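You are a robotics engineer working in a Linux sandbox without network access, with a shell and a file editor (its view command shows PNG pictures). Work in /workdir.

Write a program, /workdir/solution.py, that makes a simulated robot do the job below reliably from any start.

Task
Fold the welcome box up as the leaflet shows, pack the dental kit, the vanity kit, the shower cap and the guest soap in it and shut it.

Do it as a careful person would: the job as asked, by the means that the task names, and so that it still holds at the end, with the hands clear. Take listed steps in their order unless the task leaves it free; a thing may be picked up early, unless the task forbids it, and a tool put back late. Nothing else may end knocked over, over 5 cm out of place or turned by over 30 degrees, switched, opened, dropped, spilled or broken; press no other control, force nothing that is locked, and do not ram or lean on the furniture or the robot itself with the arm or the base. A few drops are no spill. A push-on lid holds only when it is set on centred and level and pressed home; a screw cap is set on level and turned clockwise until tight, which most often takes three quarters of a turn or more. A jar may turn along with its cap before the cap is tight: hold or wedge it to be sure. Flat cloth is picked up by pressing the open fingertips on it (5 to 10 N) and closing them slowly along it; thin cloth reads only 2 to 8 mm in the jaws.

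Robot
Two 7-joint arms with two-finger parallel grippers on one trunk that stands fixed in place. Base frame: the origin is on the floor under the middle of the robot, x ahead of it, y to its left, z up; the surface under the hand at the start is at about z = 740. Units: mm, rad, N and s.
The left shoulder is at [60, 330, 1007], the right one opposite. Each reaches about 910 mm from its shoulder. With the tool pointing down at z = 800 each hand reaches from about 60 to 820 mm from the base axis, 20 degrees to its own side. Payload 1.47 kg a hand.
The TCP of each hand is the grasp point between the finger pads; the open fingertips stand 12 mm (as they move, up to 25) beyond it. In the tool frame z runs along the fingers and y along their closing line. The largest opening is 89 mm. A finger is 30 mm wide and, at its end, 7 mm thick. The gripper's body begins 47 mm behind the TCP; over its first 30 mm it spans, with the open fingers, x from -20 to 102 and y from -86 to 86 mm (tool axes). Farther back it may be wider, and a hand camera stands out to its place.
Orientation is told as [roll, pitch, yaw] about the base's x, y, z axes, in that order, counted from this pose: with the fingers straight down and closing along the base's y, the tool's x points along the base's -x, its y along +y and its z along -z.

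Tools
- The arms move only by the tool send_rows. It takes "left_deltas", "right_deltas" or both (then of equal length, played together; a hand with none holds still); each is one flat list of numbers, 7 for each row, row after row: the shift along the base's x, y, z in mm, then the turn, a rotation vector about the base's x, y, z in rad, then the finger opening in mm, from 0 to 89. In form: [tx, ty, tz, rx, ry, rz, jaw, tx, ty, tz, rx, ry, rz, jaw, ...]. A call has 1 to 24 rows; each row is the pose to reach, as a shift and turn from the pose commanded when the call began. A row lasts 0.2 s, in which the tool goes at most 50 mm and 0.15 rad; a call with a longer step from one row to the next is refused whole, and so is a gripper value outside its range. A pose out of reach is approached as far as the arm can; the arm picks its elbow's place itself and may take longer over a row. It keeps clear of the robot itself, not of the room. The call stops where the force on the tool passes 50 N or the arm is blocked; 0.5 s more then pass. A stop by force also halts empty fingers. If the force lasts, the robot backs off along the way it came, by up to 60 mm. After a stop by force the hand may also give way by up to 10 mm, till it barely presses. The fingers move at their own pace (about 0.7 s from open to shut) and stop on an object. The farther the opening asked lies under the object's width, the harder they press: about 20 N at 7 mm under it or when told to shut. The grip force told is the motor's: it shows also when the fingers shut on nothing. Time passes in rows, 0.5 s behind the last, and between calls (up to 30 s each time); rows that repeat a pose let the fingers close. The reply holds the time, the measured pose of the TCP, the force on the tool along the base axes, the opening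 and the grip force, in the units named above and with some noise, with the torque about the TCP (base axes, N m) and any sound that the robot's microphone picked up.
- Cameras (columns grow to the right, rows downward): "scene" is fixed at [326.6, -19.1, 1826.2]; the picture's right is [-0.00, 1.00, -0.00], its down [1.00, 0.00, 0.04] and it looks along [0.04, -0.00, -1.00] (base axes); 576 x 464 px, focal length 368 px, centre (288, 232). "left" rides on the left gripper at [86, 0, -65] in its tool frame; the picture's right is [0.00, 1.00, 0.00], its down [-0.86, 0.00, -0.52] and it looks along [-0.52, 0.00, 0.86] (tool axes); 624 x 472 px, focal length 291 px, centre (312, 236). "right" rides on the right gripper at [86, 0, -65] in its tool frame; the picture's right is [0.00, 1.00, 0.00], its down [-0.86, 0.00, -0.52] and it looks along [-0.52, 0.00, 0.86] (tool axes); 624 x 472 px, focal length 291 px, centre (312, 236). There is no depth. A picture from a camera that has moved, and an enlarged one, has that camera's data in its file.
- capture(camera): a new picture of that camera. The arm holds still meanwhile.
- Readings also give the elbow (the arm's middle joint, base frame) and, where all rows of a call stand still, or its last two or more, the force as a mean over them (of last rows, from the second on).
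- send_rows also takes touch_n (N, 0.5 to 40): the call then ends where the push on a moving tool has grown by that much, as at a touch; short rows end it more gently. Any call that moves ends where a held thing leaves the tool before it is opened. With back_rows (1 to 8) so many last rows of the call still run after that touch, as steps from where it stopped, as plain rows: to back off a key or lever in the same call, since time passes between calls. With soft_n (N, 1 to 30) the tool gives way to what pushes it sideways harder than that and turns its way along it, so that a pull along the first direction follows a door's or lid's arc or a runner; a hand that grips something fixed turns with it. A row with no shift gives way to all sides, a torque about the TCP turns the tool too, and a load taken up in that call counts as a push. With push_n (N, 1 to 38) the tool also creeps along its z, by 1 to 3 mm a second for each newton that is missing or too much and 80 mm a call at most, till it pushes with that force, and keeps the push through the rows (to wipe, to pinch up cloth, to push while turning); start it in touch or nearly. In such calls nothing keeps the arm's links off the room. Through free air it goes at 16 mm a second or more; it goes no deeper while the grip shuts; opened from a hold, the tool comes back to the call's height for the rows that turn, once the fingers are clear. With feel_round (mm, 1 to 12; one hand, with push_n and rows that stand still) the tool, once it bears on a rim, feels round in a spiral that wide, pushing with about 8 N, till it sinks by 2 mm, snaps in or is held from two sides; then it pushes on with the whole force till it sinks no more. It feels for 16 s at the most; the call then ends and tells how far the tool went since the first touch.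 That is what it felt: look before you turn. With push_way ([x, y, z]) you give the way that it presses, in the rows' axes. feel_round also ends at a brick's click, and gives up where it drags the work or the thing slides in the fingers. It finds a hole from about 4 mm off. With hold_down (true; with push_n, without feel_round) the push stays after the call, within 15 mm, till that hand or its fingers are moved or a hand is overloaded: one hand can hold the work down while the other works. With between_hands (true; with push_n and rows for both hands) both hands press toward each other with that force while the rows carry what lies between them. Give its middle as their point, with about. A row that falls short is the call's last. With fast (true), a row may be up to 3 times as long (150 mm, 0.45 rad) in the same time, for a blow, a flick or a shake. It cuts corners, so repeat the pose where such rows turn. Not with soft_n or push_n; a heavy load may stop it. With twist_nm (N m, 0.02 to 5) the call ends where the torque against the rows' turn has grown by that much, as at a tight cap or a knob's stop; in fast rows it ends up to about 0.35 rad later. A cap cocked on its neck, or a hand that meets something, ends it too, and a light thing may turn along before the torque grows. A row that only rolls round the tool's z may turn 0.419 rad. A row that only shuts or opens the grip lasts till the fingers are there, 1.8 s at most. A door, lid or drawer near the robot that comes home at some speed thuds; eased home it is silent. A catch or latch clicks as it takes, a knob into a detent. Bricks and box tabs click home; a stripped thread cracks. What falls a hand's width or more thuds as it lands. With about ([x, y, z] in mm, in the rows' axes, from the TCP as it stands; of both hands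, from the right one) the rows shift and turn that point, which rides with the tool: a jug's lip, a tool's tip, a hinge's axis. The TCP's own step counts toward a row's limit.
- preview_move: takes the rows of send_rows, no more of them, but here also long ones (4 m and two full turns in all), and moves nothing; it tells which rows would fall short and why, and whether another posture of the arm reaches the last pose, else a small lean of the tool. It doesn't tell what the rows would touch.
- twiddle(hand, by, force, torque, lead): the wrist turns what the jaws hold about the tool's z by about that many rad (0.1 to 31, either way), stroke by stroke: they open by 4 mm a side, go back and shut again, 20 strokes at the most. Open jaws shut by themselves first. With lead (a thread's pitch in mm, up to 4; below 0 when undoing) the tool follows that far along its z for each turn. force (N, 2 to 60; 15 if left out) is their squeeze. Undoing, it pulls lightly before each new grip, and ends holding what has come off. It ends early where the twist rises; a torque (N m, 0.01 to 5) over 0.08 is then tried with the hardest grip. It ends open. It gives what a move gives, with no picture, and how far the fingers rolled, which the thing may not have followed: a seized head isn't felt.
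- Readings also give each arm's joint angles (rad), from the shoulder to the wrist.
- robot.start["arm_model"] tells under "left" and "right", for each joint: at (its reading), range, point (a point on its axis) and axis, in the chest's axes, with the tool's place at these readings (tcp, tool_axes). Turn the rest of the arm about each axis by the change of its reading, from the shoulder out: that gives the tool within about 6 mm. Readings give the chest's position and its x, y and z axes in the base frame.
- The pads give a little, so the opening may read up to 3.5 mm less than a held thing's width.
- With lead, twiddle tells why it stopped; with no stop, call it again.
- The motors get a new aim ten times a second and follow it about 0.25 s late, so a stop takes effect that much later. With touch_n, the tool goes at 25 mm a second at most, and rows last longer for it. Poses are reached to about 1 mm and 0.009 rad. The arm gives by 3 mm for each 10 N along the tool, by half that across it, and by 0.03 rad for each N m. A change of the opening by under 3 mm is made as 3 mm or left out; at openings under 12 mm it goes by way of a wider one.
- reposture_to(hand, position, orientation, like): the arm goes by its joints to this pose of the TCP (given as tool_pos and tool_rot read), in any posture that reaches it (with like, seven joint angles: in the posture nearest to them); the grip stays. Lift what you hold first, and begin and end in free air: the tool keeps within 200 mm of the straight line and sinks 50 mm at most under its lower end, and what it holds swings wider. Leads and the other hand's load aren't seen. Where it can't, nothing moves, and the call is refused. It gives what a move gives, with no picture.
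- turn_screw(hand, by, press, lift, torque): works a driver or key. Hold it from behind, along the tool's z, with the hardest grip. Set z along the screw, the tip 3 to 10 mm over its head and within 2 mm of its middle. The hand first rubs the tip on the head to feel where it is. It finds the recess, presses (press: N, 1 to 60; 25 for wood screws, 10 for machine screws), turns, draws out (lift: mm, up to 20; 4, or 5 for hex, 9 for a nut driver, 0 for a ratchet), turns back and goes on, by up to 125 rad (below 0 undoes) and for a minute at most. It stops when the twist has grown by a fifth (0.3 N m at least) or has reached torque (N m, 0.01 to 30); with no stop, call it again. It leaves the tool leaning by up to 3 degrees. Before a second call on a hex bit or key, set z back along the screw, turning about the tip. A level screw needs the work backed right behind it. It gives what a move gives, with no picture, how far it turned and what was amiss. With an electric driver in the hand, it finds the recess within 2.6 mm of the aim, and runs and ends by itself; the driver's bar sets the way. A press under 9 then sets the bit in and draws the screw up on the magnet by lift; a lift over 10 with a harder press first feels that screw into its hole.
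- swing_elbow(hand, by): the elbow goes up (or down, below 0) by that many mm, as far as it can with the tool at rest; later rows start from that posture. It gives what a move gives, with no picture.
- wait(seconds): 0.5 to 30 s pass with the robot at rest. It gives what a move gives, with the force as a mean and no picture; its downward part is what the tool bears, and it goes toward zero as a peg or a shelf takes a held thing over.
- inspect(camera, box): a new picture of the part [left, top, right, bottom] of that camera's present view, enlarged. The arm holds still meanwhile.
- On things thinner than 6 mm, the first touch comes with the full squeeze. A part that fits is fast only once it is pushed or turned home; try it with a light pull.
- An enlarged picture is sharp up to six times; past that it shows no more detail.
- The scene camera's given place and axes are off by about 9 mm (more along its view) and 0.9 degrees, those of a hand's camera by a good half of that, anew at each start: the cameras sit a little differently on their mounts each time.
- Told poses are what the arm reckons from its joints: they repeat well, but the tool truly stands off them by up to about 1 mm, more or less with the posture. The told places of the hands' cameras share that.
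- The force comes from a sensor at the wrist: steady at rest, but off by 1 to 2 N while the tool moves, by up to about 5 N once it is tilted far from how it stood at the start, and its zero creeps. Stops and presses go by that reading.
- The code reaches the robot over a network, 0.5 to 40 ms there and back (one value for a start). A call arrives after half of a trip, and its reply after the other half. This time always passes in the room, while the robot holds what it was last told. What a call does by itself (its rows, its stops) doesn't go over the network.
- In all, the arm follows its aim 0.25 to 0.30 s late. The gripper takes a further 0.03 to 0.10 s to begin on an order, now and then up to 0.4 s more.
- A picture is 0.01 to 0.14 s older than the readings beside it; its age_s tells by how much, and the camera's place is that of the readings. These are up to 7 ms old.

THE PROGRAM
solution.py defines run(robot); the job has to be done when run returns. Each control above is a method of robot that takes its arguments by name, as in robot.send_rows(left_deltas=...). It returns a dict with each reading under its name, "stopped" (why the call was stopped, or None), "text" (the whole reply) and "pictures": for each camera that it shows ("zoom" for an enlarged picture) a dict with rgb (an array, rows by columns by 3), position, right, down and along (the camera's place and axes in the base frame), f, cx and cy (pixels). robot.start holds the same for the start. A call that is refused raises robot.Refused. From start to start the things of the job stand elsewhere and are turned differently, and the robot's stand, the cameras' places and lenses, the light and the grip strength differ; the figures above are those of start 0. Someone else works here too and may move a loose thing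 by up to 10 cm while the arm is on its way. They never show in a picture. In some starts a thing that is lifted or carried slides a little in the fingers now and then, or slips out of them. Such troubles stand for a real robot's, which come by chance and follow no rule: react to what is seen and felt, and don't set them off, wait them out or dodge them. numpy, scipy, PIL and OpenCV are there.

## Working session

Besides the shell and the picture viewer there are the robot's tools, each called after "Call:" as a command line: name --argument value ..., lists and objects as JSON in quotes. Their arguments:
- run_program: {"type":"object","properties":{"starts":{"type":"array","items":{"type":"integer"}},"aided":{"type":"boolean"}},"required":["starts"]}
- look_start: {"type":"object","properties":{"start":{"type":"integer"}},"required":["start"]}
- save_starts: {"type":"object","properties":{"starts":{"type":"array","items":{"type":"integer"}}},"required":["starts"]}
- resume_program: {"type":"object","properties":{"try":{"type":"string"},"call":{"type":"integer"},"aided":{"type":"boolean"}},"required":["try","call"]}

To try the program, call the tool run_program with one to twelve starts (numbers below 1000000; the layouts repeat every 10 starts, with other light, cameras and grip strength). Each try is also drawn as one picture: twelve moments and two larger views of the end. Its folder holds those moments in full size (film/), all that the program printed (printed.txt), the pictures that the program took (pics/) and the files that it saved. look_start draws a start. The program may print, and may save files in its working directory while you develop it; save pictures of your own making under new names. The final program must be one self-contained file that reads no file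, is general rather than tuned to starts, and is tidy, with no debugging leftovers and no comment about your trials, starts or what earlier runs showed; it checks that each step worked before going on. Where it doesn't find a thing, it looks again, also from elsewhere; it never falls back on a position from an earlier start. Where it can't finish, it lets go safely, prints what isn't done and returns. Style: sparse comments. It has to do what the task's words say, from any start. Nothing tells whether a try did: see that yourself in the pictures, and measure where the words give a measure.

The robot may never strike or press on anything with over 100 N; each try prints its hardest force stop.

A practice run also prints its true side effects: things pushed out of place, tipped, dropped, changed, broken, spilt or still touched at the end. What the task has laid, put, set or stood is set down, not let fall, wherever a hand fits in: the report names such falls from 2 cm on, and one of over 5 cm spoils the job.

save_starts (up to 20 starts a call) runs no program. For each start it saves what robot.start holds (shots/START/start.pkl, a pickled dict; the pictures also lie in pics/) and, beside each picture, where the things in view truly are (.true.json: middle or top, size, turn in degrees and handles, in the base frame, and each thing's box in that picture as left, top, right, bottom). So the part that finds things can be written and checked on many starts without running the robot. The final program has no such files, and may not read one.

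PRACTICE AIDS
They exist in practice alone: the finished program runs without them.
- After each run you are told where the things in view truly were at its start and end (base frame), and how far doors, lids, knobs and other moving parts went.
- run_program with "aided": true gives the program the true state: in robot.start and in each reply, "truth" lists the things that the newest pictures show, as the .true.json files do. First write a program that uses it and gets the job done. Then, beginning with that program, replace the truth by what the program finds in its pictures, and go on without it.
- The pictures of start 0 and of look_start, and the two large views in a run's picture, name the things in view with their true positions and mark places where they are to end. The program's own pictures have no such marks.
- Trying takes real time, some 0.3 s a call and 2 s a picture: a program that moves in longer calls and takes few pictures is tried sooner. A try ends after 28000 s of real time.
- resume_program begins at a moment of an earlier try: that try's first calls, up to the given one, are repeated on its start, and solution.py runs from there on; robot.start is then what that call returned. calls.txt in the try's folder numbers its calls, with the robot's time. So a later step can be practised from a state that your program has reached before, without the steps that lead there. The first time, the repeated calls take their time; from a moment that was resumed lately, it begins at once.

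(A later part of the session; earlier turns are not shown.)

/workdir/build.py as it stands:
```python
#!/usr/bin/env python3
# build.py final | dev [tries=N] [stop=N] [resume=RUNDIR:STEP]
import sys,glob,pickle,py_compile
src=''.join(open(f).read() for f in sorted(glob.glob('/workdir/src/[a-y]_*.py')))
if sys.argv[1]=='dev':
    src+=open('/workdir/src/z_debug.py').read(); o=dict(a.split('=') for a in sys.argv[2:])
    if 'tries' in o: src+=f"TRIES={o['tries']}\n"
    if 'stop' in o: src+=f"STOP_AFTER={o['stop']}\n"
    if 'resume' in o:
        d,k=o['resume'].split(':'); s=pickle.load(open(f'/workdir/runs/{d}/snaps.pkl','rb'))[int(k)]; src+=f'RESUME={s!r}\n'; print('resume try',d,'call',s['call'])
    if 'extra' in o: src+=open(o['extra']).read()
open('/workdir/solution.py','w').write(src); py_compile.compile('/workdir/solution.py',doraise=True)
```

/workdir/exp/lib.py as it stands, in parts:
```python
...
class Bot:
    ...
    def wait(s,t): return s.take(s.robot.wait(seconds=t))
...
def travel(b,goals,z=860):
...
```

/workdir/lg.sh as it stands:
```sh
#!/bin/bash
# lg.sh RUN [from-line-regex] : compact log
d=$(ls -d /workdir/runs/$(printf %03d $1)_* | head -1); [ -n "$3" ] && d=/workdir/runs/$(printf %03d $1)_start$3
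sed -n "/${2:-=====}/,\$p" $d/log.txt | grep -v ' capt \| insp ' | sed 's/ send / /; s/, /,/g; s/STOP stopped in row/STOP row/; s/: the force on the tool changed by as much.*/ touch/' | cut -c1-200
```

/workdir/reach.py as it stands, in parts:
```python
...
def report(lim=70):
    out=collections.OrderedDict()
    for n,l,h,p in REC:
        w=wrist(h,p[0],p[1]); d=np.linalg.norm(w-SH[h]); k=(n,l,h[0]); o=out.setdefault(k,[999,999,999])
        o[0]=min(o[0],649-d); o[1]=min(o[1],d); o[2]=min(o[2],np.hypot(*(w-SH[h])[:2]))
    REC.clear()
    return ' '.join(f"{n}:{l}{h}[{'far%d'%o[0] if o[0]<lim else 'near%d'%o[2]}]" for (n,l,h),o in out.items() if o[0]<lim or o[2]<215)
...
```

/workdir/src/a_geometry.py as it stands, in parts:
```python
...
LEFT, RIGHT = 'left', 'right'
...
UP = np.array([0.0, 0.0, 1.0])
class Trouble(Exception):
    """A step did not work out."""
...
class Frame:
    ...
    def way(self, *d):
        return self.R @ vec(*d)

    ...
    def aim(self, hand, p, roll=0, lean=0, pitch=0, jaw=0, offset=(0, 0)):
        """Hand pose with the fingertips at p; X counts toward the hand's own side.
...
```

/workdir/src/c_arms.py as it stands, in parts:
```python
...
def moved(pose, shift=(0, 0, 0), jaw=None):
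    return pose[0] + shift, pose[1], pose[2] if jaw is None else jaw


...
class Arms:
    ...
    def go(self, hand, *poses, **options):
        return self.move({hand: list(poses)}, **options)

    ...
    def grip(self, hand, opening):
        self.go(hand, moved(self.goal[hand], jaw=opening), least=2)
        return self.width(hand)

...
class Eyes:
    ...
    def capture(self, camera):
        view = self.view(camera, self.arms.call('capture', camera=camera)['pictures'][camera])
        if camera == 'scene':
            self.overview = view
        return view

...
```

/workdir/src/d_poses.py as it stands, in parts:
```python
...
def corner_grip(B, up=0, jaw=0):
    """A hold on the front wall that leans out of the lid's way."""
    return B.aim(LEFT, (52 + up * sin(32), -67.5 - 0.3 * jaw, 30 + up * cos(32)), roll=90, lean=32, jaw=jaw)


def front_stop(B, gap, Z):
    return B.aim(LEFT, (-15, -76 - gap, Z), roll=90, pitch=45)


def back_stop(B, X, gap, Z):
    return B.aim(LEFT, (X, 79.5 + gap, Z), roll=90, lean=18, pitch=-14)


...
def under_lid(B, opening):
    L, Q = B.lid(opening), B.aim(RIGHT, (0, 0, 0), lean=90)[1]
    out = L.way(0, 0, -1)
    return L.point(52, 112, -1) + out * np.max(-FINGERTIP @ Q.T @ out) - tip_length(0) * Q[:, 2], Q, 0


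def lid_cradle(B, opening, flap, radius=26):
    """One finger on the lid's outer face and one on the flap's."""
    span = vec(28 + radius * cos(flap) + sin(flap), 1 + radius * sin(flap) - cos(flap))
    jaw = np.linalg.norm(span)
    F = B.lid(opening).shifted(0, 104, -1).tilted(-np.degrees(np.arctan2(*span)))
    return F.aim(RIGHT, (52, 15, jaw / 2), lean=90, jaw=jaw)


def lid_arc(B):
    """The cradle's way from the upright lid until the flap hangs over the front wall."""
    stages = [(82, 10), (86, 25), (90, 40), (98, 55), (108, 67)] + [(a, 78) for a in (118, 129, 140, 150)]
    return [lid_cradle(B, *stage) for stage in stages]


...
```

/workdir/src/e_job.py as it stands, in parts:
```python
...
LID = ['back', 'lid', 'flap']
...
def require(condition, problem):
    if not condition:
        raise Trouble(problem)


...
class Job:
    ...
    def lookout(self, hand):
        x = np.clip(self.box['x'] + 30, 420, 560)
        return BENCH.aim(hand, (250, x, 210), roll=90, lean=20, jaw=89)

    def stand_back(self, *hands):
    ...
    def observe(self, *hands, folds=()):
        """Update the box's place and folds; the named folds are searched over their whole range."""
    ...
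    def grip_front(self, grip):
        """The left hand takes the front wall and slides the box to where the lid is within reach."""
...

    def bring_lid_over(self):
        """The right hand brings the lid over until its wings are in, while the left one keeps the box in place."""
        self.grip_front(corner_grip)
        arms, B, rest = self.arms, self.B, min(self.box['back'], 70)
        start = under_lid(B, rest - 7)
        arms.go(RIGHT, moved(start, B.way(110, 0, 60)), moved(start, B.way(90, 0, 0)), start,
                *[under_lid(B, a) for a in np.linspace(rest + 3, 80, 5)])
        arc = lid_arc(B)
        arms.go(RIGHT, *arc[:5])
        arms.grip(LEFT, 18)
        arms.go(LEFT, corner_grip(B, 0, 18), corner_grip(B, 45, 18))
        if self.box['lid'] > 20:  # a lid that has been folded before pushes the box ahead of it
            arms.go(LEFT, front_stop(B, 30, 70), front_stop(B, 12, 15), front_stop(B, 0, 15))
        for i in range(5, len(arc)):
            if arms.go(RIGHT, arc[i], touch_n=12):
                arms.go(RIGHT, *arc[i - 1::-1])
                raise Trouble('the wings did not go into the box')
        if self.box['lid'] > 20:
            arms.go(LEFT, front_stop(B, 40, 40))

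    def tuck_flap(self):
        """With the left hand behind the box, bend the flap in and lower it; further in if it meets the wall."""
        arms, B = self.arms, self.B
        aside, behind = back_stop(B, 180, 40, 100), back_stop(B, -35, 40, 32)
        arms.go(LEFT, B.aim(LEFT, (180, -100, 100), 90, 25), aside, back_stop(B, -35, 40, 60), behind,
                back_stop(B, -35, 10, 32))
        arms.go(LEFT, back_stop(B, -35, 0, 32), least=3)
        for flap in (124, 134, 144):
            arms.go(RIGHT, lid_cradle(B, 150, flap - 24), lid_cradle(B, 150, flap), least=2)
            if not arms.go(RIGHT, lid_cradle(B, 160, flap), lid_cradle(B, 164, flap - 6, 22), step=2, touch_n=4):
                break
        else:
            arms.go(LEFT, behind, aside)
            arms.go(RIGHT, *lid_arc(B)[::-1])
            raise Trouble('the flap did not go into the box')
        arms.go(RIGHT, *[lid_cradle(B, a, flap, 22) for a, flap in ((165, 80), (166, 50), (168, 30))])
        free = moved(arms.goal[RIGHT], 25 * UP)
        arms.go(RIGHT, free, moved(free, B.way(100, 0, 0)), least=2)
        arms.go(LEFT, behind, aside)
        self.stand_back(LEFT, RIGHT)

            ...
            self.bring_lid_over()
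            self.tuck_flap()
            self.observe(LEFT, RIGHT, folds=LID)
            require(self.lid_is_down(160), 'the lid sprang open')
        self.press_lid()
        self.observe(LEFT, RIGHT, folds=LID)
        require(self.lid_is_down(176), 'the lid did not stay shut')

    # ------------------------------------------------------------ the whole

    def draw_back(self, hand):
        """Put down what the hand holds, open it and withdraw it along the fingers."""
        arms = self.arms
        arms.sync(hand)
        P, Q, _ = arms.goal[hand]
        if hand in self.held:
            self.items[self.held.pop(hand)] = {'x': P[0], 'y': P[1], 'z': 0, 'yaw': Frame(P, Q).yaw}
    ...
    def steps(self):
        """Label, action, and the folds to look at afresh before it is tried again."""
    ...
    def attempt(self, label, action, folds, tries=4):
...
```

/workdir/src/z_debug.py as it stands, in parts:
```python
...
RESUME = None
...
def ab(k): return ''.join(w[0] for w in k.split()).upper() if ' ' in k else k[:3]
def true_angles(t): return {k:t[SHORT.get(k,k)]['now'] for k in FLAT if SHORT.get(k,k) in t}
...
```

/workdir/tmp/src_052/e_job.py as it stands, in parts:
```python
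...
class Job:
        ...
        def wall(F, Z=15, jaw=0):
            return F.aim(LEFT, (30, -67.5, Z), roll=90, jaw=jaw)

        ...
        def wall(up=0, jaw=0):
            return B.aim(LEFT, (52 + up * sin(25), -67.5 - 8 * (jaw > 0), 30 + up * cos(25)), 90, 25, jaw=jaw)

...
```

```bash
cd /workdir && cat > fl.sh <<'E'
#!/bin/bash
./lg.sh "$@" | sed -E '/OBS/! s/ (bac|lid|fla|[LR][A-Z]+|top|inn|fro)=[0-9-]+//g; s/ rot=0.00[0-9]//; s/ g=[0-9.]+//; s/shut\///' | cut -c1-170
E
chmod +x fl.sh; ls runs | tail -1; ./fl.sh 64
```

```text
064_start52
===== 11 shut the box call 305
   OBS [458.1,18.8,-88.2] err [1.0,0.8,-0.6] LFE=99/90
309 501.8 grip_front/approach |l [379,108,833] F=[-0.1,0.0,0.2] w=32.3 BOX=[457.0,18.0,-87.6] 37.0/0.1/None
   OBS [458.3,18.7,-88.3] err [1.3,0.7,-0.7] 
312 503.4 bring_lid_over/grip_front |l [389,82,790] F=[-0.1,0.3,-0.1] w=32.3  BOX=[457.0,18.0,-87.6] 37.0/0.1/None
313 504.8 grip_front/grip |l [389,82,790] F=[0.0,0.5,-0.1] w=6.8  BOX=[458.8,18.0,-88.3] 36.5/-0.0/None
314 506.1 bring_lid_over/grip_front |l [393,64,789] F=[0.1,-0.3,0.1] w=6.8  BOX=[460.2,-2.0,-90.0] 36.5/-0.0/None
315 512.3 bring_lid_over |r [576,-77,898] F=[-1.4,1.2,3.3] w=0.0 BOX=[459.7,-2.0,-90.1] 76.5/4.2/54.3 j7=-0.98
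316 515.1 bring_lid_over |r [490,-76,917] F=[-1.6,1.8,4.0] w=46.0 BOX=[459.7,-2.0,-90.1] 90.5/17.6/70.4 j7=-1.96
317 516.2 bring_lid_over/grip |l [393,65,789] F=[-0.1,0.1,0.0] w=17.6  BOX=[459.7,-2.0,-90.1] 90.5/17.5/70.5
318 517.2 bring_lid_over |l [387,90,828] F=[0.1,0.1,0.2] w=17.6 BOX=[457.8,-2.1,-89.4] None/16.7/72.6
319 518.8 bring_lid_over |r [468,-76,906] F=[-1.5,1.9,4.9] w=42.5 BOX=[456.6,-1.9,-89.8] None/27.1/86.5 j7=-2.28
320 520.4 bring_lid_over |r [447,-76,893] F=[-1.9,2.2,4.7] w=42.5 BOX=[456.6,-1.9,-89.8] None/38.4/86.1 j7=-2.53
321 521.9 bring_lid_over |r [430,-76,875] F=[-2.1,1.3,4.6] w=42.5 BOX=[457.9,-1.1,-89.4] None/50.1/82.7 j7=-2.79
322 523.4 bring_lid_over |r [417,-77,856] F=[-1.8,0.2,5.7] w=42.5 BOX=[461.1,-0.9,-88.9] None/61.0/76.9 j7=-3.03
323 527.3 tuck_flap |l [556,-28,794] F=[0.1,0.1,0.0] w=0.0 BOX=[463.3,-0.3,-88.9] 88.1/64.4/66.9
324 528.5 tuck_flap |l [546,-27,794] F=[1.6,0.5,-0.6] w=0.0 BOX=[457.7,-0.5,-88.7] 89.9/61.0/80.9
325 531.7 tuck_flap |r [421,-78,851] F=[-3.9,1.4,4.6] w=26.8 BOX=[456.3,-1.0,-88.4] 86.6/64.5/124.6 j7=-2.75
326 535.2 tuck_flap |r [410,-78,826] F=[-1.5,1.9,4.0] w=27.5 BOX=[456.0,-1.0,-88.3] 88.0/76.8/121.9 j7=-2.69
327 536.8 tuck_flap |r [404,-75,829] F=[-0.8,1.8,4.2] w=48.8 BOX=[454.9,-1.0,-88.5] 88.5/80.2/95.7 j7=-2.30
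328 538.4 tuck_flap |r [403,-176,853] F=[-1.7,1.5,3.4] w=48.8 BOX=[434.4,2.1,-92.6] 65.3/47.1/69.9 j7=-2.22
329 540.4 tuck_flap |l [585,187,861] F=[-0.2,-0.3,-0.4] w=0.0 BOX=[434.4,2.2,-92.8] None/42.7/None
330 545.8 tuck_flap/stand_back |r [476,-242,960] F=[-0.9,1.1,0.6] w=88.9 |l [490,254,960] F=[0.3,-0.1,-0.1] w=88.9 BOX=[434.4,2.1,-92.6] 48.3/42.7/69.9 j7=0.85
331 547.3 tuck_flap/stand_back |r [491,-255,960] F=[-0.8,0.7,0.1] w=88.9  BOX=[434.4,2.1,-92.6] 48.3/42.7/69.9 j7=1.48
332 551.0 repo unwind/swing_to
   OBS [434.6,3.3,-92.8] err [0.3,1.3,-0.1] bac=48/48 lid=43/43 fla=79/70
336 553.7 draw_back/stand_back |r [465,-254,961] F=[-0.8,1.0,0.2] w=88.9  BOX=[434.4,2.1,-92.6] 48.3/42.7/69.9 j7=1.42
337 554.5 draw_back/stand_back |l [465,254,961] F=[-0.1,0.1,0.1] w=88.9  BOX=[434.4,2.1,-92.6] 48.3/42.7/69.9
END {'top': 90,'bac': 48,'lid': 43,'fla': 70,'RS': 89,'RW': 94,'RBE': 89,'LS': 89,'LW': 94,'LBE': 89} {'dental kit': ([-6.0,35.0,11.0],0),'vanity kit': ([31.0,-16.0,11.0]
```

```bash
cd /workdir && python3 - <<'E'
p='src/e_job.py'; s=open(p).read()
a=s.index("        for flap in (124, 134, 144):"); b=s.index("    # ------------------------------------------------------------ the whole")
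s=s[:a]+'''        for flap in (110, 119, 128):
            arms.go(RIGHT, lid_cradle(B, 152, flap - 16), lid_cradle(B, 154, flap), least=2)
            if not arms.go(RIGHT, lid_cradle(B, 160, flap), lid_cradle(B, 164, flap - 4, 22), step=3, touch_n=4):
                break
        else:
            arms.go(LEFT, behind, aside)
            arms.go(RIGHT, *lid_arc(B)[::-1])
            raise Trouble('the flap did not go into the box')
        arms.go(RIGHT, *[lid_cradle(B, a, flap, 22) for a, flap in ((165, 80), (166, 50), (168, 30))])
        arms.go(LEFT, back_stop(B, -35, 15, 32), back_stop(B, 10, 15, 100))

    def press_lid(self):
        arms, B = self.arms, self.B
        arms.travel({LEFT: B.aim(LEFT, (15, -30, 80), roll=90, lean=12)})
        arms.go(LEFT, B.aim(LEFT, (15, -30, 53), roll=90, lean=12), step=4, touch_n=8)

    def lid_is_down(self, angle):
        return self.box['back'] + self.box['lid'] > angle and self.box['flap'] > 70

    def shut(self):
        arms = self.arms
        self.observe(LEFT, RIGHT)
        if self.lid_is_down(160):
            self.press_lid()
        else:
            self.bring_lid_over()
            self.tuck_flap()
            self.press_lid()
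            free = moved(arms.goal[RIGHT], 25 * UP)
            arms.go(RIGHT, free, moved(free, self.B.way(100, 0, 0)), least=2)
        arms.wait(8)  # the crease sets while it is held
        arms.go(LEFT, moved(arms.goal[LEFT], 17 * UP), least=4)
        self.stand_back(LEFT, RIGHT)
        self.observe(LEFT, RIGHT, folds=LID)
        require(self.lid_is_down(176), 'the lid did not stay shut')

'''+s[b:]
open(p,'w').write(s)
E
cat > tmp/x4.py <<'E'
FINE=1
def run(robot):
    job=Job(robot); NC[0]=RESUME['call']; job.box,job.items,job.edge,job.edge_slope,job.holder=RESUME['job']; job.eyes.mounts.update(RESUME['mounts'])
    job.eyes.capture('scene'); job.observe(LEFT,RIGHT,folds=LID)
    if not job.attempt(*job.steps()[11],2): print('Not done')
    job.arms.wait(30); job.eyes.capture('scene'); print('end',{ab(k):round(v) for k,v in true_angles(TR).items()})
E
./build.py dev resume=061_start52:11 extra=tmp/x4.py; tail -2 runs/064_start52/calls.txt
```

```text
resume try 061_start52 call 304
339 554.6 s capture
340 554.6 s capture
```

Call:
resume_program --try "064_start52" --call 340 --aided true

```text
start 52: the program ran to its end; ended at 666 s after 53 calls; force stops 0; side effects: none; picture: runs/065_start52/film.png
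truly, at the start (base frame, mm): welcome box middle [588.0, 59.0, 741.0], turned -149.0 degrees; dental kit middle [590.0, -317.0, 749.0], turned -55.0 degrees; welcome box inside top [588.0, 58.0, 742.0], turned -149.0 degrees; vanity kit middle [416.0, -156.0, 749.0], turned -4.0 degrees; shower cap middle [693.0, 366.0, 749.0], turned 111.0 degrees; guest soap middle [580.0, 298.0, 749.0], turned -32.0 degrees; welcome box inner wall middle [509.0, 189.0, 741.0], turned to -0.0 degrees (shut 90.0, open 0.0); welcome box wall top middle [523.0, 165.0, 741.0], turned to -0.0 degrees (shut 90.0, open 0.0); welcome box right front ear middle [434.0, 79.0, 741.0], turned to -0.0 degrees (shut 90.0, open 0.0); welcome box front wall middle [538.0, 141.0, 741.0], turned to -0.0 degrees (shut 90.0, open 0.0); welcome box right back ear middle [533.0, -85.0, 741.0], turned to 0.0 degrees (shut 90.0, open 0.0); welcome box right lid wing middle [591.0, -163.0, 741.0], turned to 0.0 degrees (shut 90.0, open 0.0); welcome box right side middle [484.0, -4.0, 741.0], turned to 0.0 degrees (shut 90.0, open 0.0); welcome box left front ear middle [642.0, 205.0, 741.0], turned to -0.0 degrees (shut 90.0, open 0.0); welcome box back wall middle [638.0, -23.0, 741.0], turned to -0.0 degrees (shut 90.0, open 0.0); welcome box lid middle [685.0, -101.0, 741.0], turned to 0.0 degrees (shut 90.0, open 0.0)
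truly, at the end (base frame, mm): welcome box middle [464.0, -3.0, 741.0], turned -90.0 degrees; dental kit middle [500.0, 4.0, 751.0], turned -88.0 degrees; welcome box inside top [465.0, -3.0, 742.0], turned -90.0 degrees; vanity kit middle [447.0, -32.0, 751.0], turned -88.0 degrees; shower cap middle [447.0, -31.0, 769.0], turned 93.0 degrees; guest soap middle [443.0, 47.0, 751.0], turned 93.0 degrees; welcome box right lid wing middle [545.0, -95.0, 849.0], turned to 93.0 degrees (shut 90.0, open 0.0); welcome box left lid wing middle [546.0, 87.0, 849.0], turned to 94.2 degrees (shut 90.0, open 0.0); welcome box right side middle [463.0, -99.0, 767.0], turned to 89.3 degrees (shut 90.0, open 0.0); welcome box left side middle [465.0, 93.0, 767.0], turned to 89.3 degrees (shut 90.0, open 0.0); welcome box lid flap middle [543.0, -4.0, 919.0], turned to 69.8 degrees (shut 90.0, open 0.0); welcome box right back ear middle [531.0, -72.0, 767.0], turned to 89.4 degrees (shut 90.0, open 0.0); welcome box left back ear middle [532.0, 65.0, 767.0], turned to 90.2 degrees (shut 90.0, open 0.0); welcome box lid middle [566.0, -4.0, 846.0], turned to 43.0 degrees (shut 90.0, open 0.0); welcome box wall top middle [397.0, -2.0, 793.0], turned to 90.3 degrees (shut 90.0, open 0.0); welcome box back wall middle [551.0, -4.0, 761.0], turned to 48.9 degrees (shut 90.0, open 0.0)
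truly, parts that move: welcome box inner wall turns from 90 (shut) to 0 (open) degrees: -0 at the start, -0 to 89.8 on the way, 88.9 at the end; welcome box wall top turns from 90 (shut) to 0 (open) degrees: -0 at the start, -0 to 90.9 on the way, 90.3 at the end; welcome box right front ear turns from 90 (shut) to 0 (open) degrees: -0 at the start, -0 to -0 on the way, -0 at the end; welcome box front wall turns from 90 (shut) to 0 (open) degrees: -0 at the start, -0 to 89.9 on the way, 89.5 at the end; welcome box right back ear turns from 90 (shut) to 0 (open) degrees: 0 at the start, 0 to 94.3 on the way, 89.4 at the end; welcome box right lid wing turns from 90 (shut) to 0 (open) degrees: 0 at the start, 0 to 93.7 on the way, 93 at the end; welcome box right side turns from 90 (shut) to 0 (open) degrees: 0 at the start, 0 to 89.3 on the way, 89.3 at the end; welcome box left front ear turns from 90 (shut) to 0 (open) degrees: -0 at the start, -0 to -0 on the way, -0 at the end
Trying to shut the box: the wings did not go into the box.
Trying to shut the box: the wings did not go into the box.
Not done
end {'fro': 90, 'top': 90, 'inn': 89, 'bac': 49, 'lid': 43, 'fla': 70, 'RS': 89, 'RW': 93, 'RBE': 89, 'LS': 89, 'LW': 94, 'LBE': 90}
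```

```bash
cd /workdir && ./fl.sh 65 | head -44
```

```text
(no output)
```

```bash
cd /workdir && cat lg.sh; ./fl.sh 65 'OBS' | head -22
```

```text
#!/bin/bash
# lg.sh RUN [from-line-regex] : compact log
d=$(ls -d /workdir/runs/$(printf %03d $1)_* | head -1); [ -n "$3" ] && d=/workdir/runs/$(printf %03d $1)_start$3
sed -n "/${2:-=====}/,\$p" $d/log.txt | grep -v ' capt \| insp ' | sed 's/ send / /; s/, /,/g; s/STOP stopped in row/STOP row/; s/: the force on the tool changed by as much.*/ touch/' | cut -c1-200
   OBS [434.7,3.2,-92.9] err [0.3,1.1,-0.2] bac=48/48 lid=43/43 fla=72/70
   OBS [434.6,3.2,-92.9] err [0.2,1.1,-0.2] 
312 559.1 grip_front/approach |l [362,99,834] F=[0.2,0.6,-0.2] w=31.7 BOX=[434.3,2.3,-92.8] 48.3/42.7/69.9
   OBS [436.0,2.5,-93.0] err [1.7,0.2,-0.2] 
315 560.7 bring_lid_over/grip_front |l [371,71,790] F=[0.3,0.2,0.1] w=31.7 BOX=[434.4,2.2,-92.8] 48.3/42.7/None
316 562.1 grip_front/grip |l [370,72,791] F=[0.2,0.4,0.1] w=6.8  BOX=[434.2,2.0,-93.1] 48.2/42.6/None
317 563.3 bring_lid_over/grip_front |l [393,65,791] F=[-0.2,0.1,0.0] w=6.8  BOX=[459.6,-2.0,-90.2] 48.2/42.5/None
318 568.7 bring_lid_over |r [575,-77,899] F=[-1.8,1.1,3.5] w=0.0 BOX=[459.3,-2.2,-90.4] 49.5/42.6/69.9 j7=-0.99
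319 572.0 bring_lid_over |r [490,-75,918] F=[-1.2,1.4,3.7] w=45.5 BOX=[459.3,-2.1,-90.3] None/52.4/69.9 j7=-1.96
320 573.2 bring_lid_over/grip |l [392,65,791] F=[0.0,0.1,-0.2] w=17.6  BOX=[459.3,-2.1,-90.3] None/52.4/69.9
321 574.2 bring_lid_over |l [386,89,829] F=[-0.1,-0.1,0.0] w=17.6  BOX=[458.3,-2.1,-90.3] None/52.6/69.9
322 577.9 bring_lid_over |l [367,-15,772] F=[0.0,0.1,0.0] w=0.0 BOX=[458.4,-2.0,-90.2] 65.0/52.5/69.9
323 579.6 bring_lid_over |r [476,-77,913] F=[-0.3,1.0,4.1] w=42.9 BOX=[456.4,-3.0,-91.5] 66.6/52.8/69.9 j7=-2.25 rot=0.028 STOP row 2 (right hand) touch
324 582.5 bring_lid_over |r [568,-74,921] F=[-2.1,1.7,3.7] w=54.8 BOX=[457.2,-3.0,-91.3] 50.5/43.9/69.8 j7=-0.91
325 583.7 draw_back/grip |r [568,-74,921] F=[-2.0,1.8,3.9] w=70.8  BOX=[457.2,-3.0,-91.3] 50.6/44.1/69.8 j7=-0.91
326 584.8 let_go/draw_back |r [568,-154,921] F=[-1.5,1.6,3.7] w=70.8  BOX=[457.2,-3.0,-91.3] 49.8/43.5/69.8 j7=-0.91
327 588.6 draw_back/stand_back |r [490,-254,961] F=[-0.6,0.6,0.5] w=88.9  BOX=[457.4,-3.0,-91.5] 49.8/43.5/None j7=1.39
328 589.8 draw_back/grip |l [365,-15,772] F=[0.1,-0.1,-0.3] w=16.1  BOX=[463.6,-2.8,-90.3] 48.9/43.0/None
329 591.2 let_go/draw_back |l [308,-14,829] F=[-0.1,-0.3,-0.2] w=16.1  BOX=[463.6,-2.8,-90.3] 48.9/None/69.8
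330 594.8 draw_back/stand_back |l [490,252,962] F=[0.1,0.2,0.1] w=88.9  BOX=[463.6,-2.9,-90.2] 48.9/43.0/69.8
   OBS [464.2,-1.9,-90.8] err [0.6,1.0,-0.5] bac=49/49 lid=43/43 fla=70/70
   OBS [464.3,-1.8,-90.8] err [0.7,1.1,-0.5] 
```

```bash
cd /workdir && python3 - <<'E'
p='src/e_job.py'; s=open(p).read()
a=s.index("    def bring_lid_over(self):"); b=s.index("        for flap in (110, 119, 128):")
s=s[:a]+'''    def leave_front(self):
        arms, B = self.arms, self.B
        arms.grip(LEFT, 18)
        arms.go(LEFT, corner_grip(B, 0, 18), corner_grip(B, 45, 18), B.aim(LEFT, (180, -85, 100), 90, 25, jaw=18),
                back_stop(B, 180, 60, 100))

    def bring_lid_over(self):
        """The right hand raises the lid while the left one holds the box, and brings it over until the wings are in."""
        arms, B, rest = self.arms, self.B, min(self.box['back'], 70)
        start, arc = under_lid(B, rest - 7), lid_arc(B)
        arms.go(RIGHT, moved(start, B.way(110, 0, 60)), moved(start, B.way(90, 0, 0)), start,
                *[under_lid(B, a) for a in np.linspace(rest + 3, 80, 5)])
        arms.go(RIGHT, *arc[:5])
        self.leave_front()
        for i in range(5, len(arc)):
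            if arms.go(RIGHT, arc[i], touch_n=12):
                arms.go(RIGHT, *arc[i - 1::-1])
                raise Trouble('the wings did not go into the box')

    def bring_lid_back(self):
        """A lid that has sprung open is pushed at its foot, against the right hand, or its wings meet the ears."""
        arms, B = self.arms, self.B
        self.leave_front()
        arms.go(RIGHT, front_stop(B, 200, 50, 100), front_stop(B, 15, 30, 40), front_stop(B, 15, 0, 15))
        arms.go(LEFT, back_stop(B, 180, 75, 32), back_stop(B, 0, 75, 32))
        arms.go(LEFT, back_stop(B, 0, 2, 32), back_stop(B, 0, 0, 52), back_stop(B, 0, -8, 57),
                back_stop(B, 0, -40, 78), step=6)
        cradle = lid_arc(B)[-1]
        arms.go(RIGHT, front_stop(B, 15, 30, 30), front_stop(B, 200, 50, 100), moved(cradle, B.way(130, 0, 60)),
                moved(cradle, B.way(0, -15, 30)), cradle)

    def tuck_flap(self):
        """With the left hand behind the box, bend the flap in and lower it; further in if it meets the wall."""
        arms, B = self.arms, self.B
        arms.go(LEFT, back_stop(B, -35, 40, 80), back_stop(B, -35, 10, 32))
        arms.go(LEFT, back_stop(B, -35, 0, 32), least=3)
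'''+s[b:]
s=s.replace("            arms.go(LEFT, behind, aside)\n","            arms.go(LEFT, back_stop(B, -35, 60, 32), back_stop(B, 180, 60, 100))\n")
s=s.replace("""            self.bring_lid_over()
            self.tuck_flap()""","""            self.grip_front(corner_grip)
            if self.box['lid'] < 20:
                self.bring_lid_over()
            else:
                self.bring_lid_back()
            self.tuck_flap()""")
open(p,'w').write(s)
p='src/d_poses.py'; s=open(p).read()
s=s.replace('''def front_stop(B, gap, Z):
    return B.aim(LEFT, (-15, -76 - gap, Z), roll=90, pitch=45)''','''def front_stop(B, X, gap, Z):
    return B.aim(RIGHT, (X, -76 - gap, Z), roll=90, pitch=45)''')
open(p,'w').write(s)
E
python3 - <<'E'
import sys; sys.path.insert(0,'/workdir')
from reach import *
for lid in (0,42):
    j=job(460,0,-90,edge=377,back=34,lid=lid); j.shut(); print(report(70))
E
./build.py dev resume=061_start52:11 extra=tmp/x4.py
```

```text
bring_lid_over:1470r[far60] tuck_flap:1494l[far69]
bring_lid_back:1483r[near85] bring_lid_back:1484l[far54] bring_lid_back:1485l[far60] bring_lid_back:1488r[near82] tuck_flap:1494l[far69]
resume try 061_start52 call 304
```

Call:
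resume_program --try "064_start52" --call 340 --aided true

```text
start 52: the program ran to its end; ended at 645 s after 51 calls; force stops 0; side effects: none; picture: runs/066_start52/film.png
truly, at the start (base frame, mm): welcome box middle [588.0, 59.0, 741.0], turned -149.0 degrees; dental kit middle [590.0, -317.0, 749.0], turned -55.0 degrees; welcome box inside top [588.0, 58.0, 742.0], turned -149.0 degrees; vanity kit middle [416.0, -156.0, 749.0], turned -4.0 degrees; shower cap middle [693.0, 366.0, 749.0], turned 111.0 degrees; guest soap middle [580.0, 298.0, 749.0], turned -32.0 degrees; welcome box inner wall middle [509.0, 189.0, 741.0], turned to -0.0 degrees (shut 90.0, open 0.0); welcome box wall top middle [523.0, 165.0, 741.0], turned to -0.0 degrees (shut 90.0, open 0.0); welcome box right front ear middle [434.0, 79.0, 741.0], turned to -0.0 degrees (shut 90.0, open 0.0); welcome box front wall middle [538.0, 141.0, 741.0], turned to -0.0 degrees (shut 90.0, open 0.0); welcome box right back ear middle [533.0, -85.0, 741.0], turned to 0.0 degrees (shut 90.0, open 0.0); welcome box right lid wing middle [591.0, -163.0, 741.0], turned to 0.0 degrees (shut 90.0, open 0.0); welcome box right side middle [484.0, -4.0, 741.0], turned to 0.0 degrees (shut 90.0, open 0.0); welcome box left front ear middle [642.0, 205.0, 741.0], turned to -0.0 degrees (shut 90.0, open 0.0); welcome box back wall middle [638.0, -23.0, 741.0], turned to -0.0 degrees (shut 90.0, open 0.0); welcome box lid middle [685.0, -101.0, 741.0], turned to 0.0 degrees (shut 90.0, open 0.0)
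truly, at the end (base frame, mm): welcome box middle [460.0, -1.0, 741.0], turned -89.0 degrees; dental kit middle [495.0, 6.0, 751.0], turned -87.0 degrees; welcome box inside top [461.0, -1.0, 742.0], turned -89.0 degrees; vanity kit middle [443.0, -31.0, 751.0], turned -87.0 degrees; shower cap middle [443.0, -29.0, 769.0], turned 94.0 degrees; guest soap middle [437.0, 48.0, 751.0], turned 94.0 degrees; welcome box left lid wing middle [545.0, 91.0, 849.0], turned to 94.5 degrees (shut 90.0, open 0.0); welcome box right lid wing middle [547.0, -91.0, 849.0], turned to 93.6 degrees (shut 90.0, open 0.0); welcome box right side middle [461.0, -97.0, 767.0], turned to 89.2 degrees (shut 90.0, open 0.0); welcome box left side middle [458.0, 95.0, 767.0], turned to 89.2 degrees (shut 90.0, open 0.0); welcome box lid flap middle [546.0, 0.0, 919.0], turned to 69.9 degrees (shut 90.0, open 0.0); welcome box left back ear middle [526.0, 68.0, 767.0], turned to 89.0 degrees (shut 90.0, open 0.0); welcome box right back ear middle [528.0, -69.0, 767.0], turned to 89.0 degrees (shut 90.0, open 0.0); welcome box lid middle [566.0, 0.0, 845.0], turned to 41.8 degrees (shut 90.0, open 0.0); welcome box wall top middle [392.0, -2.0, 793.0], turned to 90.5 degrees (shut 90.0, open 0.0); welcome box back wall middle [547.0, 0.0, 760.0], turned to 47.1 degrees (shut 90.0, open 0.0)
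truly, parts that move: welcome box inner wall turns from 90 (shut) to 0 (open) degrees: -0 at the start, -0 to 89.7 on the way, 88.7 at the end; welcome box wall top turns from 90 (shut) to 0 (open) degrees: -0 at the start, -0 to 90.9 on the way, 90.5 at the end; welcome box right front ear turns from 90 (shut) to 0 (open) degrees: -0 at the start, -0 to -0 on the way, -0 at the end; welcome box front wall turns from 90 (shut) to 0 (open) degrees: -0 at the start, -0 to 89.6 on the way, 89.5 at the end; welcome box right back ear turns from 90 (shut) to 0 (open) degrees: 0 at the start, 0 to 89 on the way, 89 at the end; welcome box right lid wing turns from 90 (shut) to 0 (open) degrees: 0 at the start, 0 to 93.6 on the way, 93.6 at the end; welcome box right side turns from 90 (shut) to 0 (open) degrees: 0 at the start, 0 to 89.2 on the way, 89.2 at the end; welcome box left front ear turns from 90 (shut) to 0 (open) degrees: -0 at the start, -0 to -0 on the way, -0 at the end
Trying to shut the box: a move ended early (right hand out of reach, approached as far as the arm can).
Drawing back the right hand: a move ended early (right hand out of reach, approached as far as the arm can).
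Trying to shut the box: a move ended early (right hand out of reach, approached as far as the arm can).
Drawing back the right hand: a move ended early (right hand out of reach, approached as far as the arm can).
Not done
end {'fro': 90, 'top': 90, 'inn': 89, 'bac': 47, 'lid': 42, 'fla': 70, 'RS': 89, 'RW': 94, 'RBE': 89, 'LS': 89, 'LW': 94, 'LBE': 89}
```

```bash
cd /workdir && ./fl.sh 66 'leave_front' | head -30; grep -E "bring_lid_back|tuck" runs/066_start52/joints.txt | head -14
```

```text
318 564.5 leave_front/grip |l [393,65,790] F=[-0.1,0.1,-0.2] w=17.6  BOX=[460.0,-1.2,-90.1] 48.0/42.4/None
319 567.3 bring_lid_back/leave_front |l [606,187,862] F=[0.4,0.1,0.4] w=0.0  BOX=[458.4,-0.1,-89.8] 47.8/42.2/69.9
320 570.3 bring_lid_back |r [337,-207,872] F=[-1.5,-1.8,0.7] w=0.0  BOX=[458.4,-0.2,-89.7] 47.8/42.2/69.9 j7=3.06 rot=0.113 NOTE right row 7 (row 7: joint 4,7 at its end 
321 571.7 draw_back/grip |r [337,-207,872] F=[-1.6,-1.7,0.6] w=16.1  BOX=[458.4,-0.2,-89.7] 47.8/42.2/69.9 j7=3.06
322 573.6 let_go/draw_back |r [327,-207,890] F=[-1.6,-1.8,0.7] w=16.1  BOX=[458.4,-0.2,-89.7] 47.8/42.2/69.9 j7=3.06 NOTE right row 1 (row 1: joint 4,7 at its end (1 is a
323 575.0 draw_back/grip |l [605,187,862] F=[0.3,0.2,-0.1] w=16.1  BOX=[458.4,-0.2,-89.7] 47.8/42.2/69.9
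324 575.9 let_go/draw_back |l [624,212,936] F=[0.0,0.1,-0.3] w=16.1  BOX=[458.4,-0.1,-89.6] None/42.2/69.9
325 577.5 draw_back/stand_back |l [490,253,961] F=[0.4,0.1,0.0] w=88.9  BOX=[458.4,-0.1,-89.6] None/None/69.9
326 578.7 draw_back/grip |r [326,-207,889] F=[-1.5,-1.9,0.4] w=31.9  BOX=[458.4,-0.1,-89.6] None/None/69.9 j7=3.05
327 580.1 let_go/draw_back |r [277,-210,951] F=[-1.6,-1.5,0.7] w=31.9  BOX=[458.4,-0.1,-89.6] None/42.2/69.9 j7=3.06
328 582.1 draw_back/stand_back |r [489,-254,962] F=[-0.9,1.3,0.5] w=88.4  BOX=[458.4,-0.1,-89.8] 47.8/42.2/69.9 j7=2.51 rot=0.010
329 584.6 repo unwind/swing_to
   OBS [458.9,0.3,-90.0] err [0.5,0.4,-0.2] bac=48/48 lid=42/42 fla=69/70
   OBS [459.0,0.3,-90.0] err [0.6,0.4,-0.2] 
336 589.0 grip_front/approach |l [382,91,834] F=[0.0,0.3,-0.2] w=31.9  BOX=[458.4,-0.2,-89.7] 47.8/42.2/69.9
   OBS [459.8,0.1,-90.1] err [1.4,0.3,-0.4] 
339 590.7 grip_front |l [392,64,791] F=[0.2,0.3,0.1] w=31.9  BOX=[458.4,-0.2,-89.7] 47.8/42.2/None
340 592.1 grip_front/grip |l [392,65,790] F=[0.1,0.0,-0.1] w=6.8  BOX=[459.8,-1.0,-90.0] 47.4/42.0/None
341 593.3 grip_front |l [394,64,791] F=[0.2,0.0,-0.2] w=6.8  BOX=[461.0,-2.0,-90.0] 47.4/42.0/None
342 594.9 leave_front/grip |l [393,64,791] F=[0.1,0.0,-0.1] w=17.6  BOX=[460.8,-2.0,-90.0] 47.2/42.0/None
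343 597.8 bring_lid_back/leave_front |l [606,188,863] F=[0.0,0.2,-0.1] w=0.0  BOX=[459.6,-1.0,-89.1] 47.1/41.8/69.9
344 600.8 bring_lid_back |r [338,-206,870] F=[-1.9,-1.7,0.5] w=0.0  BOX=[459.6,-1.0,-89.1] 47.1/41.8/69.9 j7=3.06 rot=0.109 NOTE right row 7 (row 7: joint 4,7 at its end 
345 602.0 draw_back/grip |r [338,-206,870] F=[-2.0,-1.7,0.6] w=16.1  BOX=[459.6,-1.0,-89.1] 47.1/41.8/69.9 j7=3.05
346 603.0 let_go/draw_back |r [334,-206,880] F=[-1.4,-1.8,0.9] w=16.1  BOX=[459.6,-1.0,-89.1] 47.1/41.8/69.9 j7=3.06 NOTE right row 1 (row 1: joint 4,7 at its end (1 is a
347 604.2 draw_back/grip |l [606,187,862] F=[0.4,0.1,0.0] w=16.1  BOX=[459.6,-1.0,-89.1] 47.1/41.8/69.9
348 605.2 let_go/draw_back |l [625,211,936] F=[0.3,0.1,-0.5] w=16.1  BOX=[459.7,-1.0,-89.2] None/41.8/69.9
349 606.8 draw_back/stand_back |l [490,254,961] F=[0.0,-0.1,0.3] w=88.9  BOX=[459.6,-1.0,-89.1] None/None/69.9
350 608.0 draw_back/grip |r [334,-206,880] F=[-1.8,-1.8,1.1] w=31.9  BOX=[459.6,-1.0,-89.1] None/None/69.9 j7=3.06
351 609.5 let_go/draw_back |r [283,-209,941] F=[-2.0,-1.4,0.7] w=31.9  BOX=[459.6,-1.0,-89.1] None/41.8/69.9 j7=3.06
352 611.4 draw_back/stand_back |r [491,-254,961] F=[-0.4,0.8,0.6] w=88.9  BOX=[459.6,-1.0,-89.1] 47.1/41.8/69.9 j7=2.50
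320 bring_lid_back r[0.4, -0.8, -0.1, 3.2, -1.3, 0.3, 3.1]
344 bring_lid_back r[0.4, -0.8, -0.0, 3.2, -1.2, 0.2, 3.1]
```

```bash
cd /workdir && python3 - <<'E'
p='src/e_job.py'; s=open(p).read()
s=s.replace("arms.go(RIGHT, front_stop(B, 200, 50, 100), front_stop(B, 15, 30, 40), front_stop(B, 15, 0, 15))","arms.go(RIGHT, front_stop(B, 20, 110), front_stop(B, 10, 15), front_stop(B, 0, 15))")
s=s.replace("""        cradle = lid_arc(B)[-1]
        arms.go(RIGHT, front_stop(B, 15, 30, 30), front_stop(B, 200, 50, 100), moved(cradle, B.way(130, 0, 60)),
                moved(cradle, B.way(0, -15, 30)), cradle)""","""        cradle = lid_arc(B)[-1]
        arms.go(RIGHT, front_stop(B, 25, 30), front_stop(B, 25, 140), self.lookout(RIGHT),
                moved(cradle, B.way(100, 30, 60)), moved(cradle, B.way(0, -15, 30)), cradle)""")
open(p,'w').write(s)
p='src/d_poses.py'; s=open(p).read()
s=s.replace('''def front_stop(B, X, gap, Z):
    return B.aim(RIGHT, (X, -76 - gap, Z), roll=90, pitch=45)''','''def front_stop(B, gap, Z):
    return B.aim(RIGHT, (0, -77 - gap, Z), roll=90, pitch=35)''')
open(p,'w').write(s)
E
python3 - <<'E'
import sys; sys.path.insert(0,'/workdir')
from reach import *
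for edge in (276,377):
    j=job(460,0,-90,edge=edge,back=34,lid=42); j.shut(); print(report(70))
E
sed -i 's/\[11\],2)/[11],1)/' tmp/x4.py; ./build.py dev resume=061_start52:11 extra=tmp/x4.py
```

```text
bring_lid_back:1484l[far54] bring_lid_back:1485l[far60] tuck_flap:1494l[far69]
resume try 061_start52 call 304
```

Call:
resume_program --try "064_start52" --call 340 --aided true

```text
start 52: the program ran to its end; ended at 654 s after 40 calls; force stops 0; side effects: none; picture: runs/067_start52/film.png
truly, at the start (base frame, mm): welcome box middle [588.0, 59.0, 741.0], turned -149.0 degrees; dental kit middle [590.0, -317.0, 749.0], turned -55.0 degrees; welcome box inside top [588.0, 58.0, 742.0], turned -149.0 degrees; vanity kit middle [416.0, -156.0, 749.0], turned -4.0 degrees; shower cap middle [693.0, 366.0, 749.0], turned 111.0 degrees; guest soap middle [580.0, 298.0, 749.0], turned -32.0 degrees; welcome box inner wall middle [509.0, 189.0, 741.0], turned to -0.0 degrees (shut 90.0, open 0.0); welcome box wall top middle [523.0, 165.0, 741.0], turned to -0.0 degrees (shut 90.0, open 0.0); welcome box right front ear middle [434.0, 79.0, 741.0], turned to -0.0 degrees (shut 90.0, open 0.0); welcome box front wall middle [538.0, 141.0, 741.0], turned to -0.0 degrees (shut 90.0, open 0.0); welcome box right back ear middle [533.0, -85.0, 741.0], turned to 0.0 degrees (shut 90.0, open 0.0); welcome box right lid wing middle [591.0, -163.0, 741.0], turned to 0.0 degrees (shut 90.0, open 0.0); welcome box right side middle [484.0, -4.0, 741.0], turned to 0.0 degrees (shut 90.0, open 0.0); welcome box left front ear middle [642.0, 205.0, 741.0], turned to -0.0 degrees (shut 90.0, open 0.0); welcome box back wall middle [638.0, -23.0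, 741.0], turned to -0.0 degrees (shut 90.0, open 0.0); welcome box lid middle [685.0, -101.0, 741.0], turned to 0.0 degrees (shut 90.0, open 0.0)
truly, at the end (base frame, mm): welcome box middle [391.0, -51.0, 741.0], turned -60.0 degrees; dental kit middle [432.0, -20.0, 751.0], turned -60.0 degrees; welcome box inside top [392.0, -51.0, 742.0], turned -60.0 degrees; vanity kit middle [416.0, -68.0, 751.0], turned -60.0 degrees; shower cap middle [414.0, -67.0, 769.0], turned 121.0 degrees; guest soap middle [380.0, -3.0, 751.0], turned 120.0 degrees; welcome box left lid wing middle [459.0, 92.0, 833.0], turned to 94.4 degrees (shut 90.0, open 0.0); welcome box right lid wing middle [553.0, -71.0, 833.0], turned to 75.5 degrees (shut 90.0, open 0.0); welcome box right side middle [439.0, -135.0, 767.0], turned to 89.3 degrees (shut 90.0, open 0.0); welcome box lid flap middle [530.0, 29.0, 897.0], turned to 69.5 degrees (shut 90.0, open 0.0); welcome box right back ear middle [484.0, -77.0, 767.0], turned to 87.6 degrees (shut 90.0, open 0.0); welcome box lid middle [518.0, 22.0, 821.0], turned to 39.6 degrees (shut 90.0, open 0.0); welcome box wall top middle [332.0, -85.0, 793.0], turned to 90.4 degrees (shut 90.0, open 0.0); welcome box left back ear middle [416.0, 42.0, 767.0], turned to 87.8 degrees (shut 90.0, open 0.0); welcome box inner wall middle [335.0, -83.0, 767.0], turned to 88.8 degrees (shut 90.0, open 0.0); welcome box front wall middle [330.0, -86.0, 767.0], turned to 89.5 degrees (shut 90.0, open 0.0)
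truly, parts that move: welcome box inner wall turns from 90 (shut) to 0 (open) degrees: -0 at the start, -0 to 89.8 on the way, 88.8 at the end; welcome box wall top turns from 90 (shut) to 0 (open) degrees: -0 at the start, -0 to 90.7 on the way, 90.4 at the end; welcome box right front ear turns from 90 (shut) to 0 (open) degrees: -0 at the start, -0 to -0 on the way, -0 at the end; welcome box front wall turns from 90 (shut) to 0 (open) degrees: -0 at the start, -0 to 90.5 on the way, 89.5 at the end; welcome box right back ear turns from 90 (shut) to 0 (open) degrees: 0 at the start, 0 to 115.3 on the way, 87.6 at the end; welcome box right lid wing turns from 90 (shut) to 0 (open) degrees: 0 at the start, 0 to 93.6 on the way, 75.5 at the end; welcome box right side turns from 90 (shut) to 0 (open) degrees: 0 at the start, 0 to 89.3 on the way, 89.3 at the end; welcome box left front ear turns from 90 (shut) to 0 (open) degrees: -0 at the start, -0 to -0 on the way, -0 at the end
Trying to shut the box: the flap did not go into the box.
Not done
end {'fro': 90, 'top': 90, 'inn': 89, 'bac': 24, 'lid': 40, 'fla': 70, 'RS': 89, 'RW': 76, 'RBE': 88, 'LS': 90, 'LW': 94, 'LBE': 88}
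```

```bash
cd /workdir && ./fl.sh 67 'leave_front' | head -30; grep -E "bring_lid_back|tuck" runs/067_start52/joints.txt | head -14
```

```text
318 564.1 leave_front/grip |l [393,65,790] F=[0.1,0.0,0.2] w=17.6  BOX=[459.6,-1.2,-90.3] 47.9/42.4/None
319 566.9 bring_lid_back/leave_front |l [605,188,862] F=[0.2,0.1,0.0] w=0.0  BOX=[458.1,-0.8,-89.9] 47.7/42.2/69.9
320 569.6 bring_lid_back |r [369,0,775] F=[-1.7,-1.5,0.0] w=0.0  BOX=[459.6,-0.8,-89.7] 47.7/42.2/None j7=2.72
321 572.2 bring_lid_back |l [620,8,794] F=[-0.1,0.0,-0.3] w=0.0  BOX=[460.0,-0.8,-89.5] 47.7/42.2/None
322 577.6 bring_lid_back |l [525,11,842] F=[14.7,0.0,7.1] w=0.0 BOX=[458.1,1.0,-89.2] 90.9/40.9/70.2
323 578.6 bring_lid_back |l [518,11,851] F=[16.9,-0.1,9.8] w=0.0 BOX=[456.5,1.3,-88.9] 91.1/37.0/70.2
324 584.0 bring_lid_back |r [468,-215,940] F=[-1.3,1.0,1.6] w=43.1 BOX=[394.3,-49.1,-57.6] 50.5/43.5/69.6 j7=-0.78
325 588.1 bring_lid_back |r [416,-76,857] F=[-2.0,1.6,3.4] w=43.1  BOX=[394.2,-49.0,-57.7] 50.5/43.5/69.6 j7=-3.03
326 590.2 tuck_flap |l [556,-27,794] F=[0.1,0.1,0.0] w=0.0  BOX=[394.2,-49.0,-57.7] 50.3/43.5/69.6
327 591.4 tuck_flap |l [546,-27,795] F=[0.1,-0.1,-0.1] w=0.0  BOX=[394.2,-49.0,-57.7] 50.3/43.5/69.6
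328 594.7 tuck_flap |r [415,-77,846] F=[-1.8,1.6,3.6] w=33.2  BOX=[394.2,-49.0,-57.7] 50.3/43.5/69.6 j7=-2.66
329 596.6 tuck_flap |r [410,-77,834] F=[-1.8,1.7,3.8] w=33.2  BOX=[393.9,-49.1,-58.2] 50.2/43.5/69.6 j7=-2.74 rot=0.047 STOP row 7 (right hand) touch
330 598.0 tuck_flap |r [416,-76,845] F=[-1.8,1.6,3.4] w=29.3  BOX=[393.9,-49.1,-58.2] 50.2/43.5/69.6 j7=-2.69 rot=0.014
331 599.8 tuck_flap |r [412,-76,836] F=[-1.8,1.5,4.2] w=29.3  BOX=[393.6,-49.1,-58.3] 50.2/43.5/69.6 j7=-2.72 rot=0.055 STOP row 6 (right hand) touch
332 601.2 tuck_flap |r [418,-78,844] F=[-1.5,1.6,3.5] w=25.3  BOX=[393.7,-49.3,-58.4] 50.2/43.5/69.6 j7=-2.70 rot=0.017
333 602.7 tuck_flap |r [414,-77,837] F=[-1.4,2.1,3.7] w=25.3  BOX=[393.1,-49.4,-58.2] 49.6/43.3/69.6 j7=-2.76 rot=0.081 STOP row 5 (right hand) touch
334 605.0 tuck_flap |l [606,188,863] F=[0.2,0.1,0.0] w=0.0  BOX=[393.1,-49.4,-58.2] 49.6/43.3/69.6
335 610.6 tuck_flap |r [569,-75,921] F=[-1.6,1.3,4.2] w=54.8 BOX=[390.3,-52.9,-58.9] 24.8/37.1/69.6 j7=-0.68 rot=0.014
336 611.7 draw_back/grip |r [569,-75,921] F=[-1.4,1.3,4.3] w=70.4 BOX=[390.9,-51.2,-60.0] 15.2/48.5/69.6 j7=-0.68
337 612.7 let_go/draw_back |r [568,-154,921] F=[-1.9,2.3,3.4] w=70.8 BOX=[391.0,-51.5,-60.1] 24.0/39.6/69.5 j7=-0.64
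338 616.6 draw_back/stand_back |r [491,-255,961] F=[-0.6,0.6,0.4] w=88.9  BOX=[391.0,-51.5,-60.1] 24.0/39.6/69.5 j7=1.18
339 619.9 repo unwind/swing_to
340 621.1 draw_back/grip |l [606,188,862] F=[0.2,0.4,0.0] w=16.1  BOX=[391.0,-51.5,-60.1] 24.0/39.6/69.5
341 622.0 let_go/draw_back |l [625,211,936] F=[0.0,-0.1,-0.8] w=16.1  BOX=[391.2,-51.4,-60.2] None/39.6/69.5
342 623.6 draw_back/stand_back |l [490,254,962] F=[0.4,0.2,-0.4] w=88.9  BOX=[391.2,-51.4,-60.2] None/39.6/69.5
343 654.2 wait wait  BOX=[391.2,-51.4,-60.2] None/39.6/69.5
320 bring_lid_back r[-0.9, -0.7, 2.0, 2.6, 0.1, -0.0, 2.7]
321 bring_lid_back l[0.5, 0.9, -0.1, 1.2, 0.5, 1.2, 1.7]
322 bring_lid_back l[0.6, 0.5, -0.1, 1.8, 0.5, 1.0, 1.7]
323 bring_lid_back l[0.6, 0.5, -0.1, 1.8, 0.5, 1.0, 1.7]
324 bring_lid_back r[-0.1, -0.0, -0.1, 2.3, 1.0, 1.3, -0.8]
325 bring_lid_back r[-0.1, 0.5, 0.1, 2.4, 1.6, 1.5, -3.0]
326 tuck_flap l[0.6, 0.7, -0.1, 1.5, 0.5, 1.0, 1.7]
327 tuck_flap l[0.6, 0.7, -0.1, 1.6, 0.5, 1.0, 1.7]
328 tuck_flap r[-1.3, 1.5, 1.2, 2.5, 0.3, 0.4, -2.7]
329 tuck_flap r[-1.3, 1.6, 1.1, 2.5, 0.2, 0.4, -2.7]
330 tuck_flap r[-1.3, 1.6, 1.2, 2.5, 0.2, 0.4, -2.7]
331 tuck_flap r[-1.4, 1.6, 1.1, 2.5, 0.1, 0.4, -2.7]
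332 tuck_flap r[-1.4, 1.6, 1.2, 2.5, 0.1, 0.4, -2.7]
333 tuck_flap r[-1.4, 1.6, 1.1, 2.5, 0.1, 0.4, -2.8]
```

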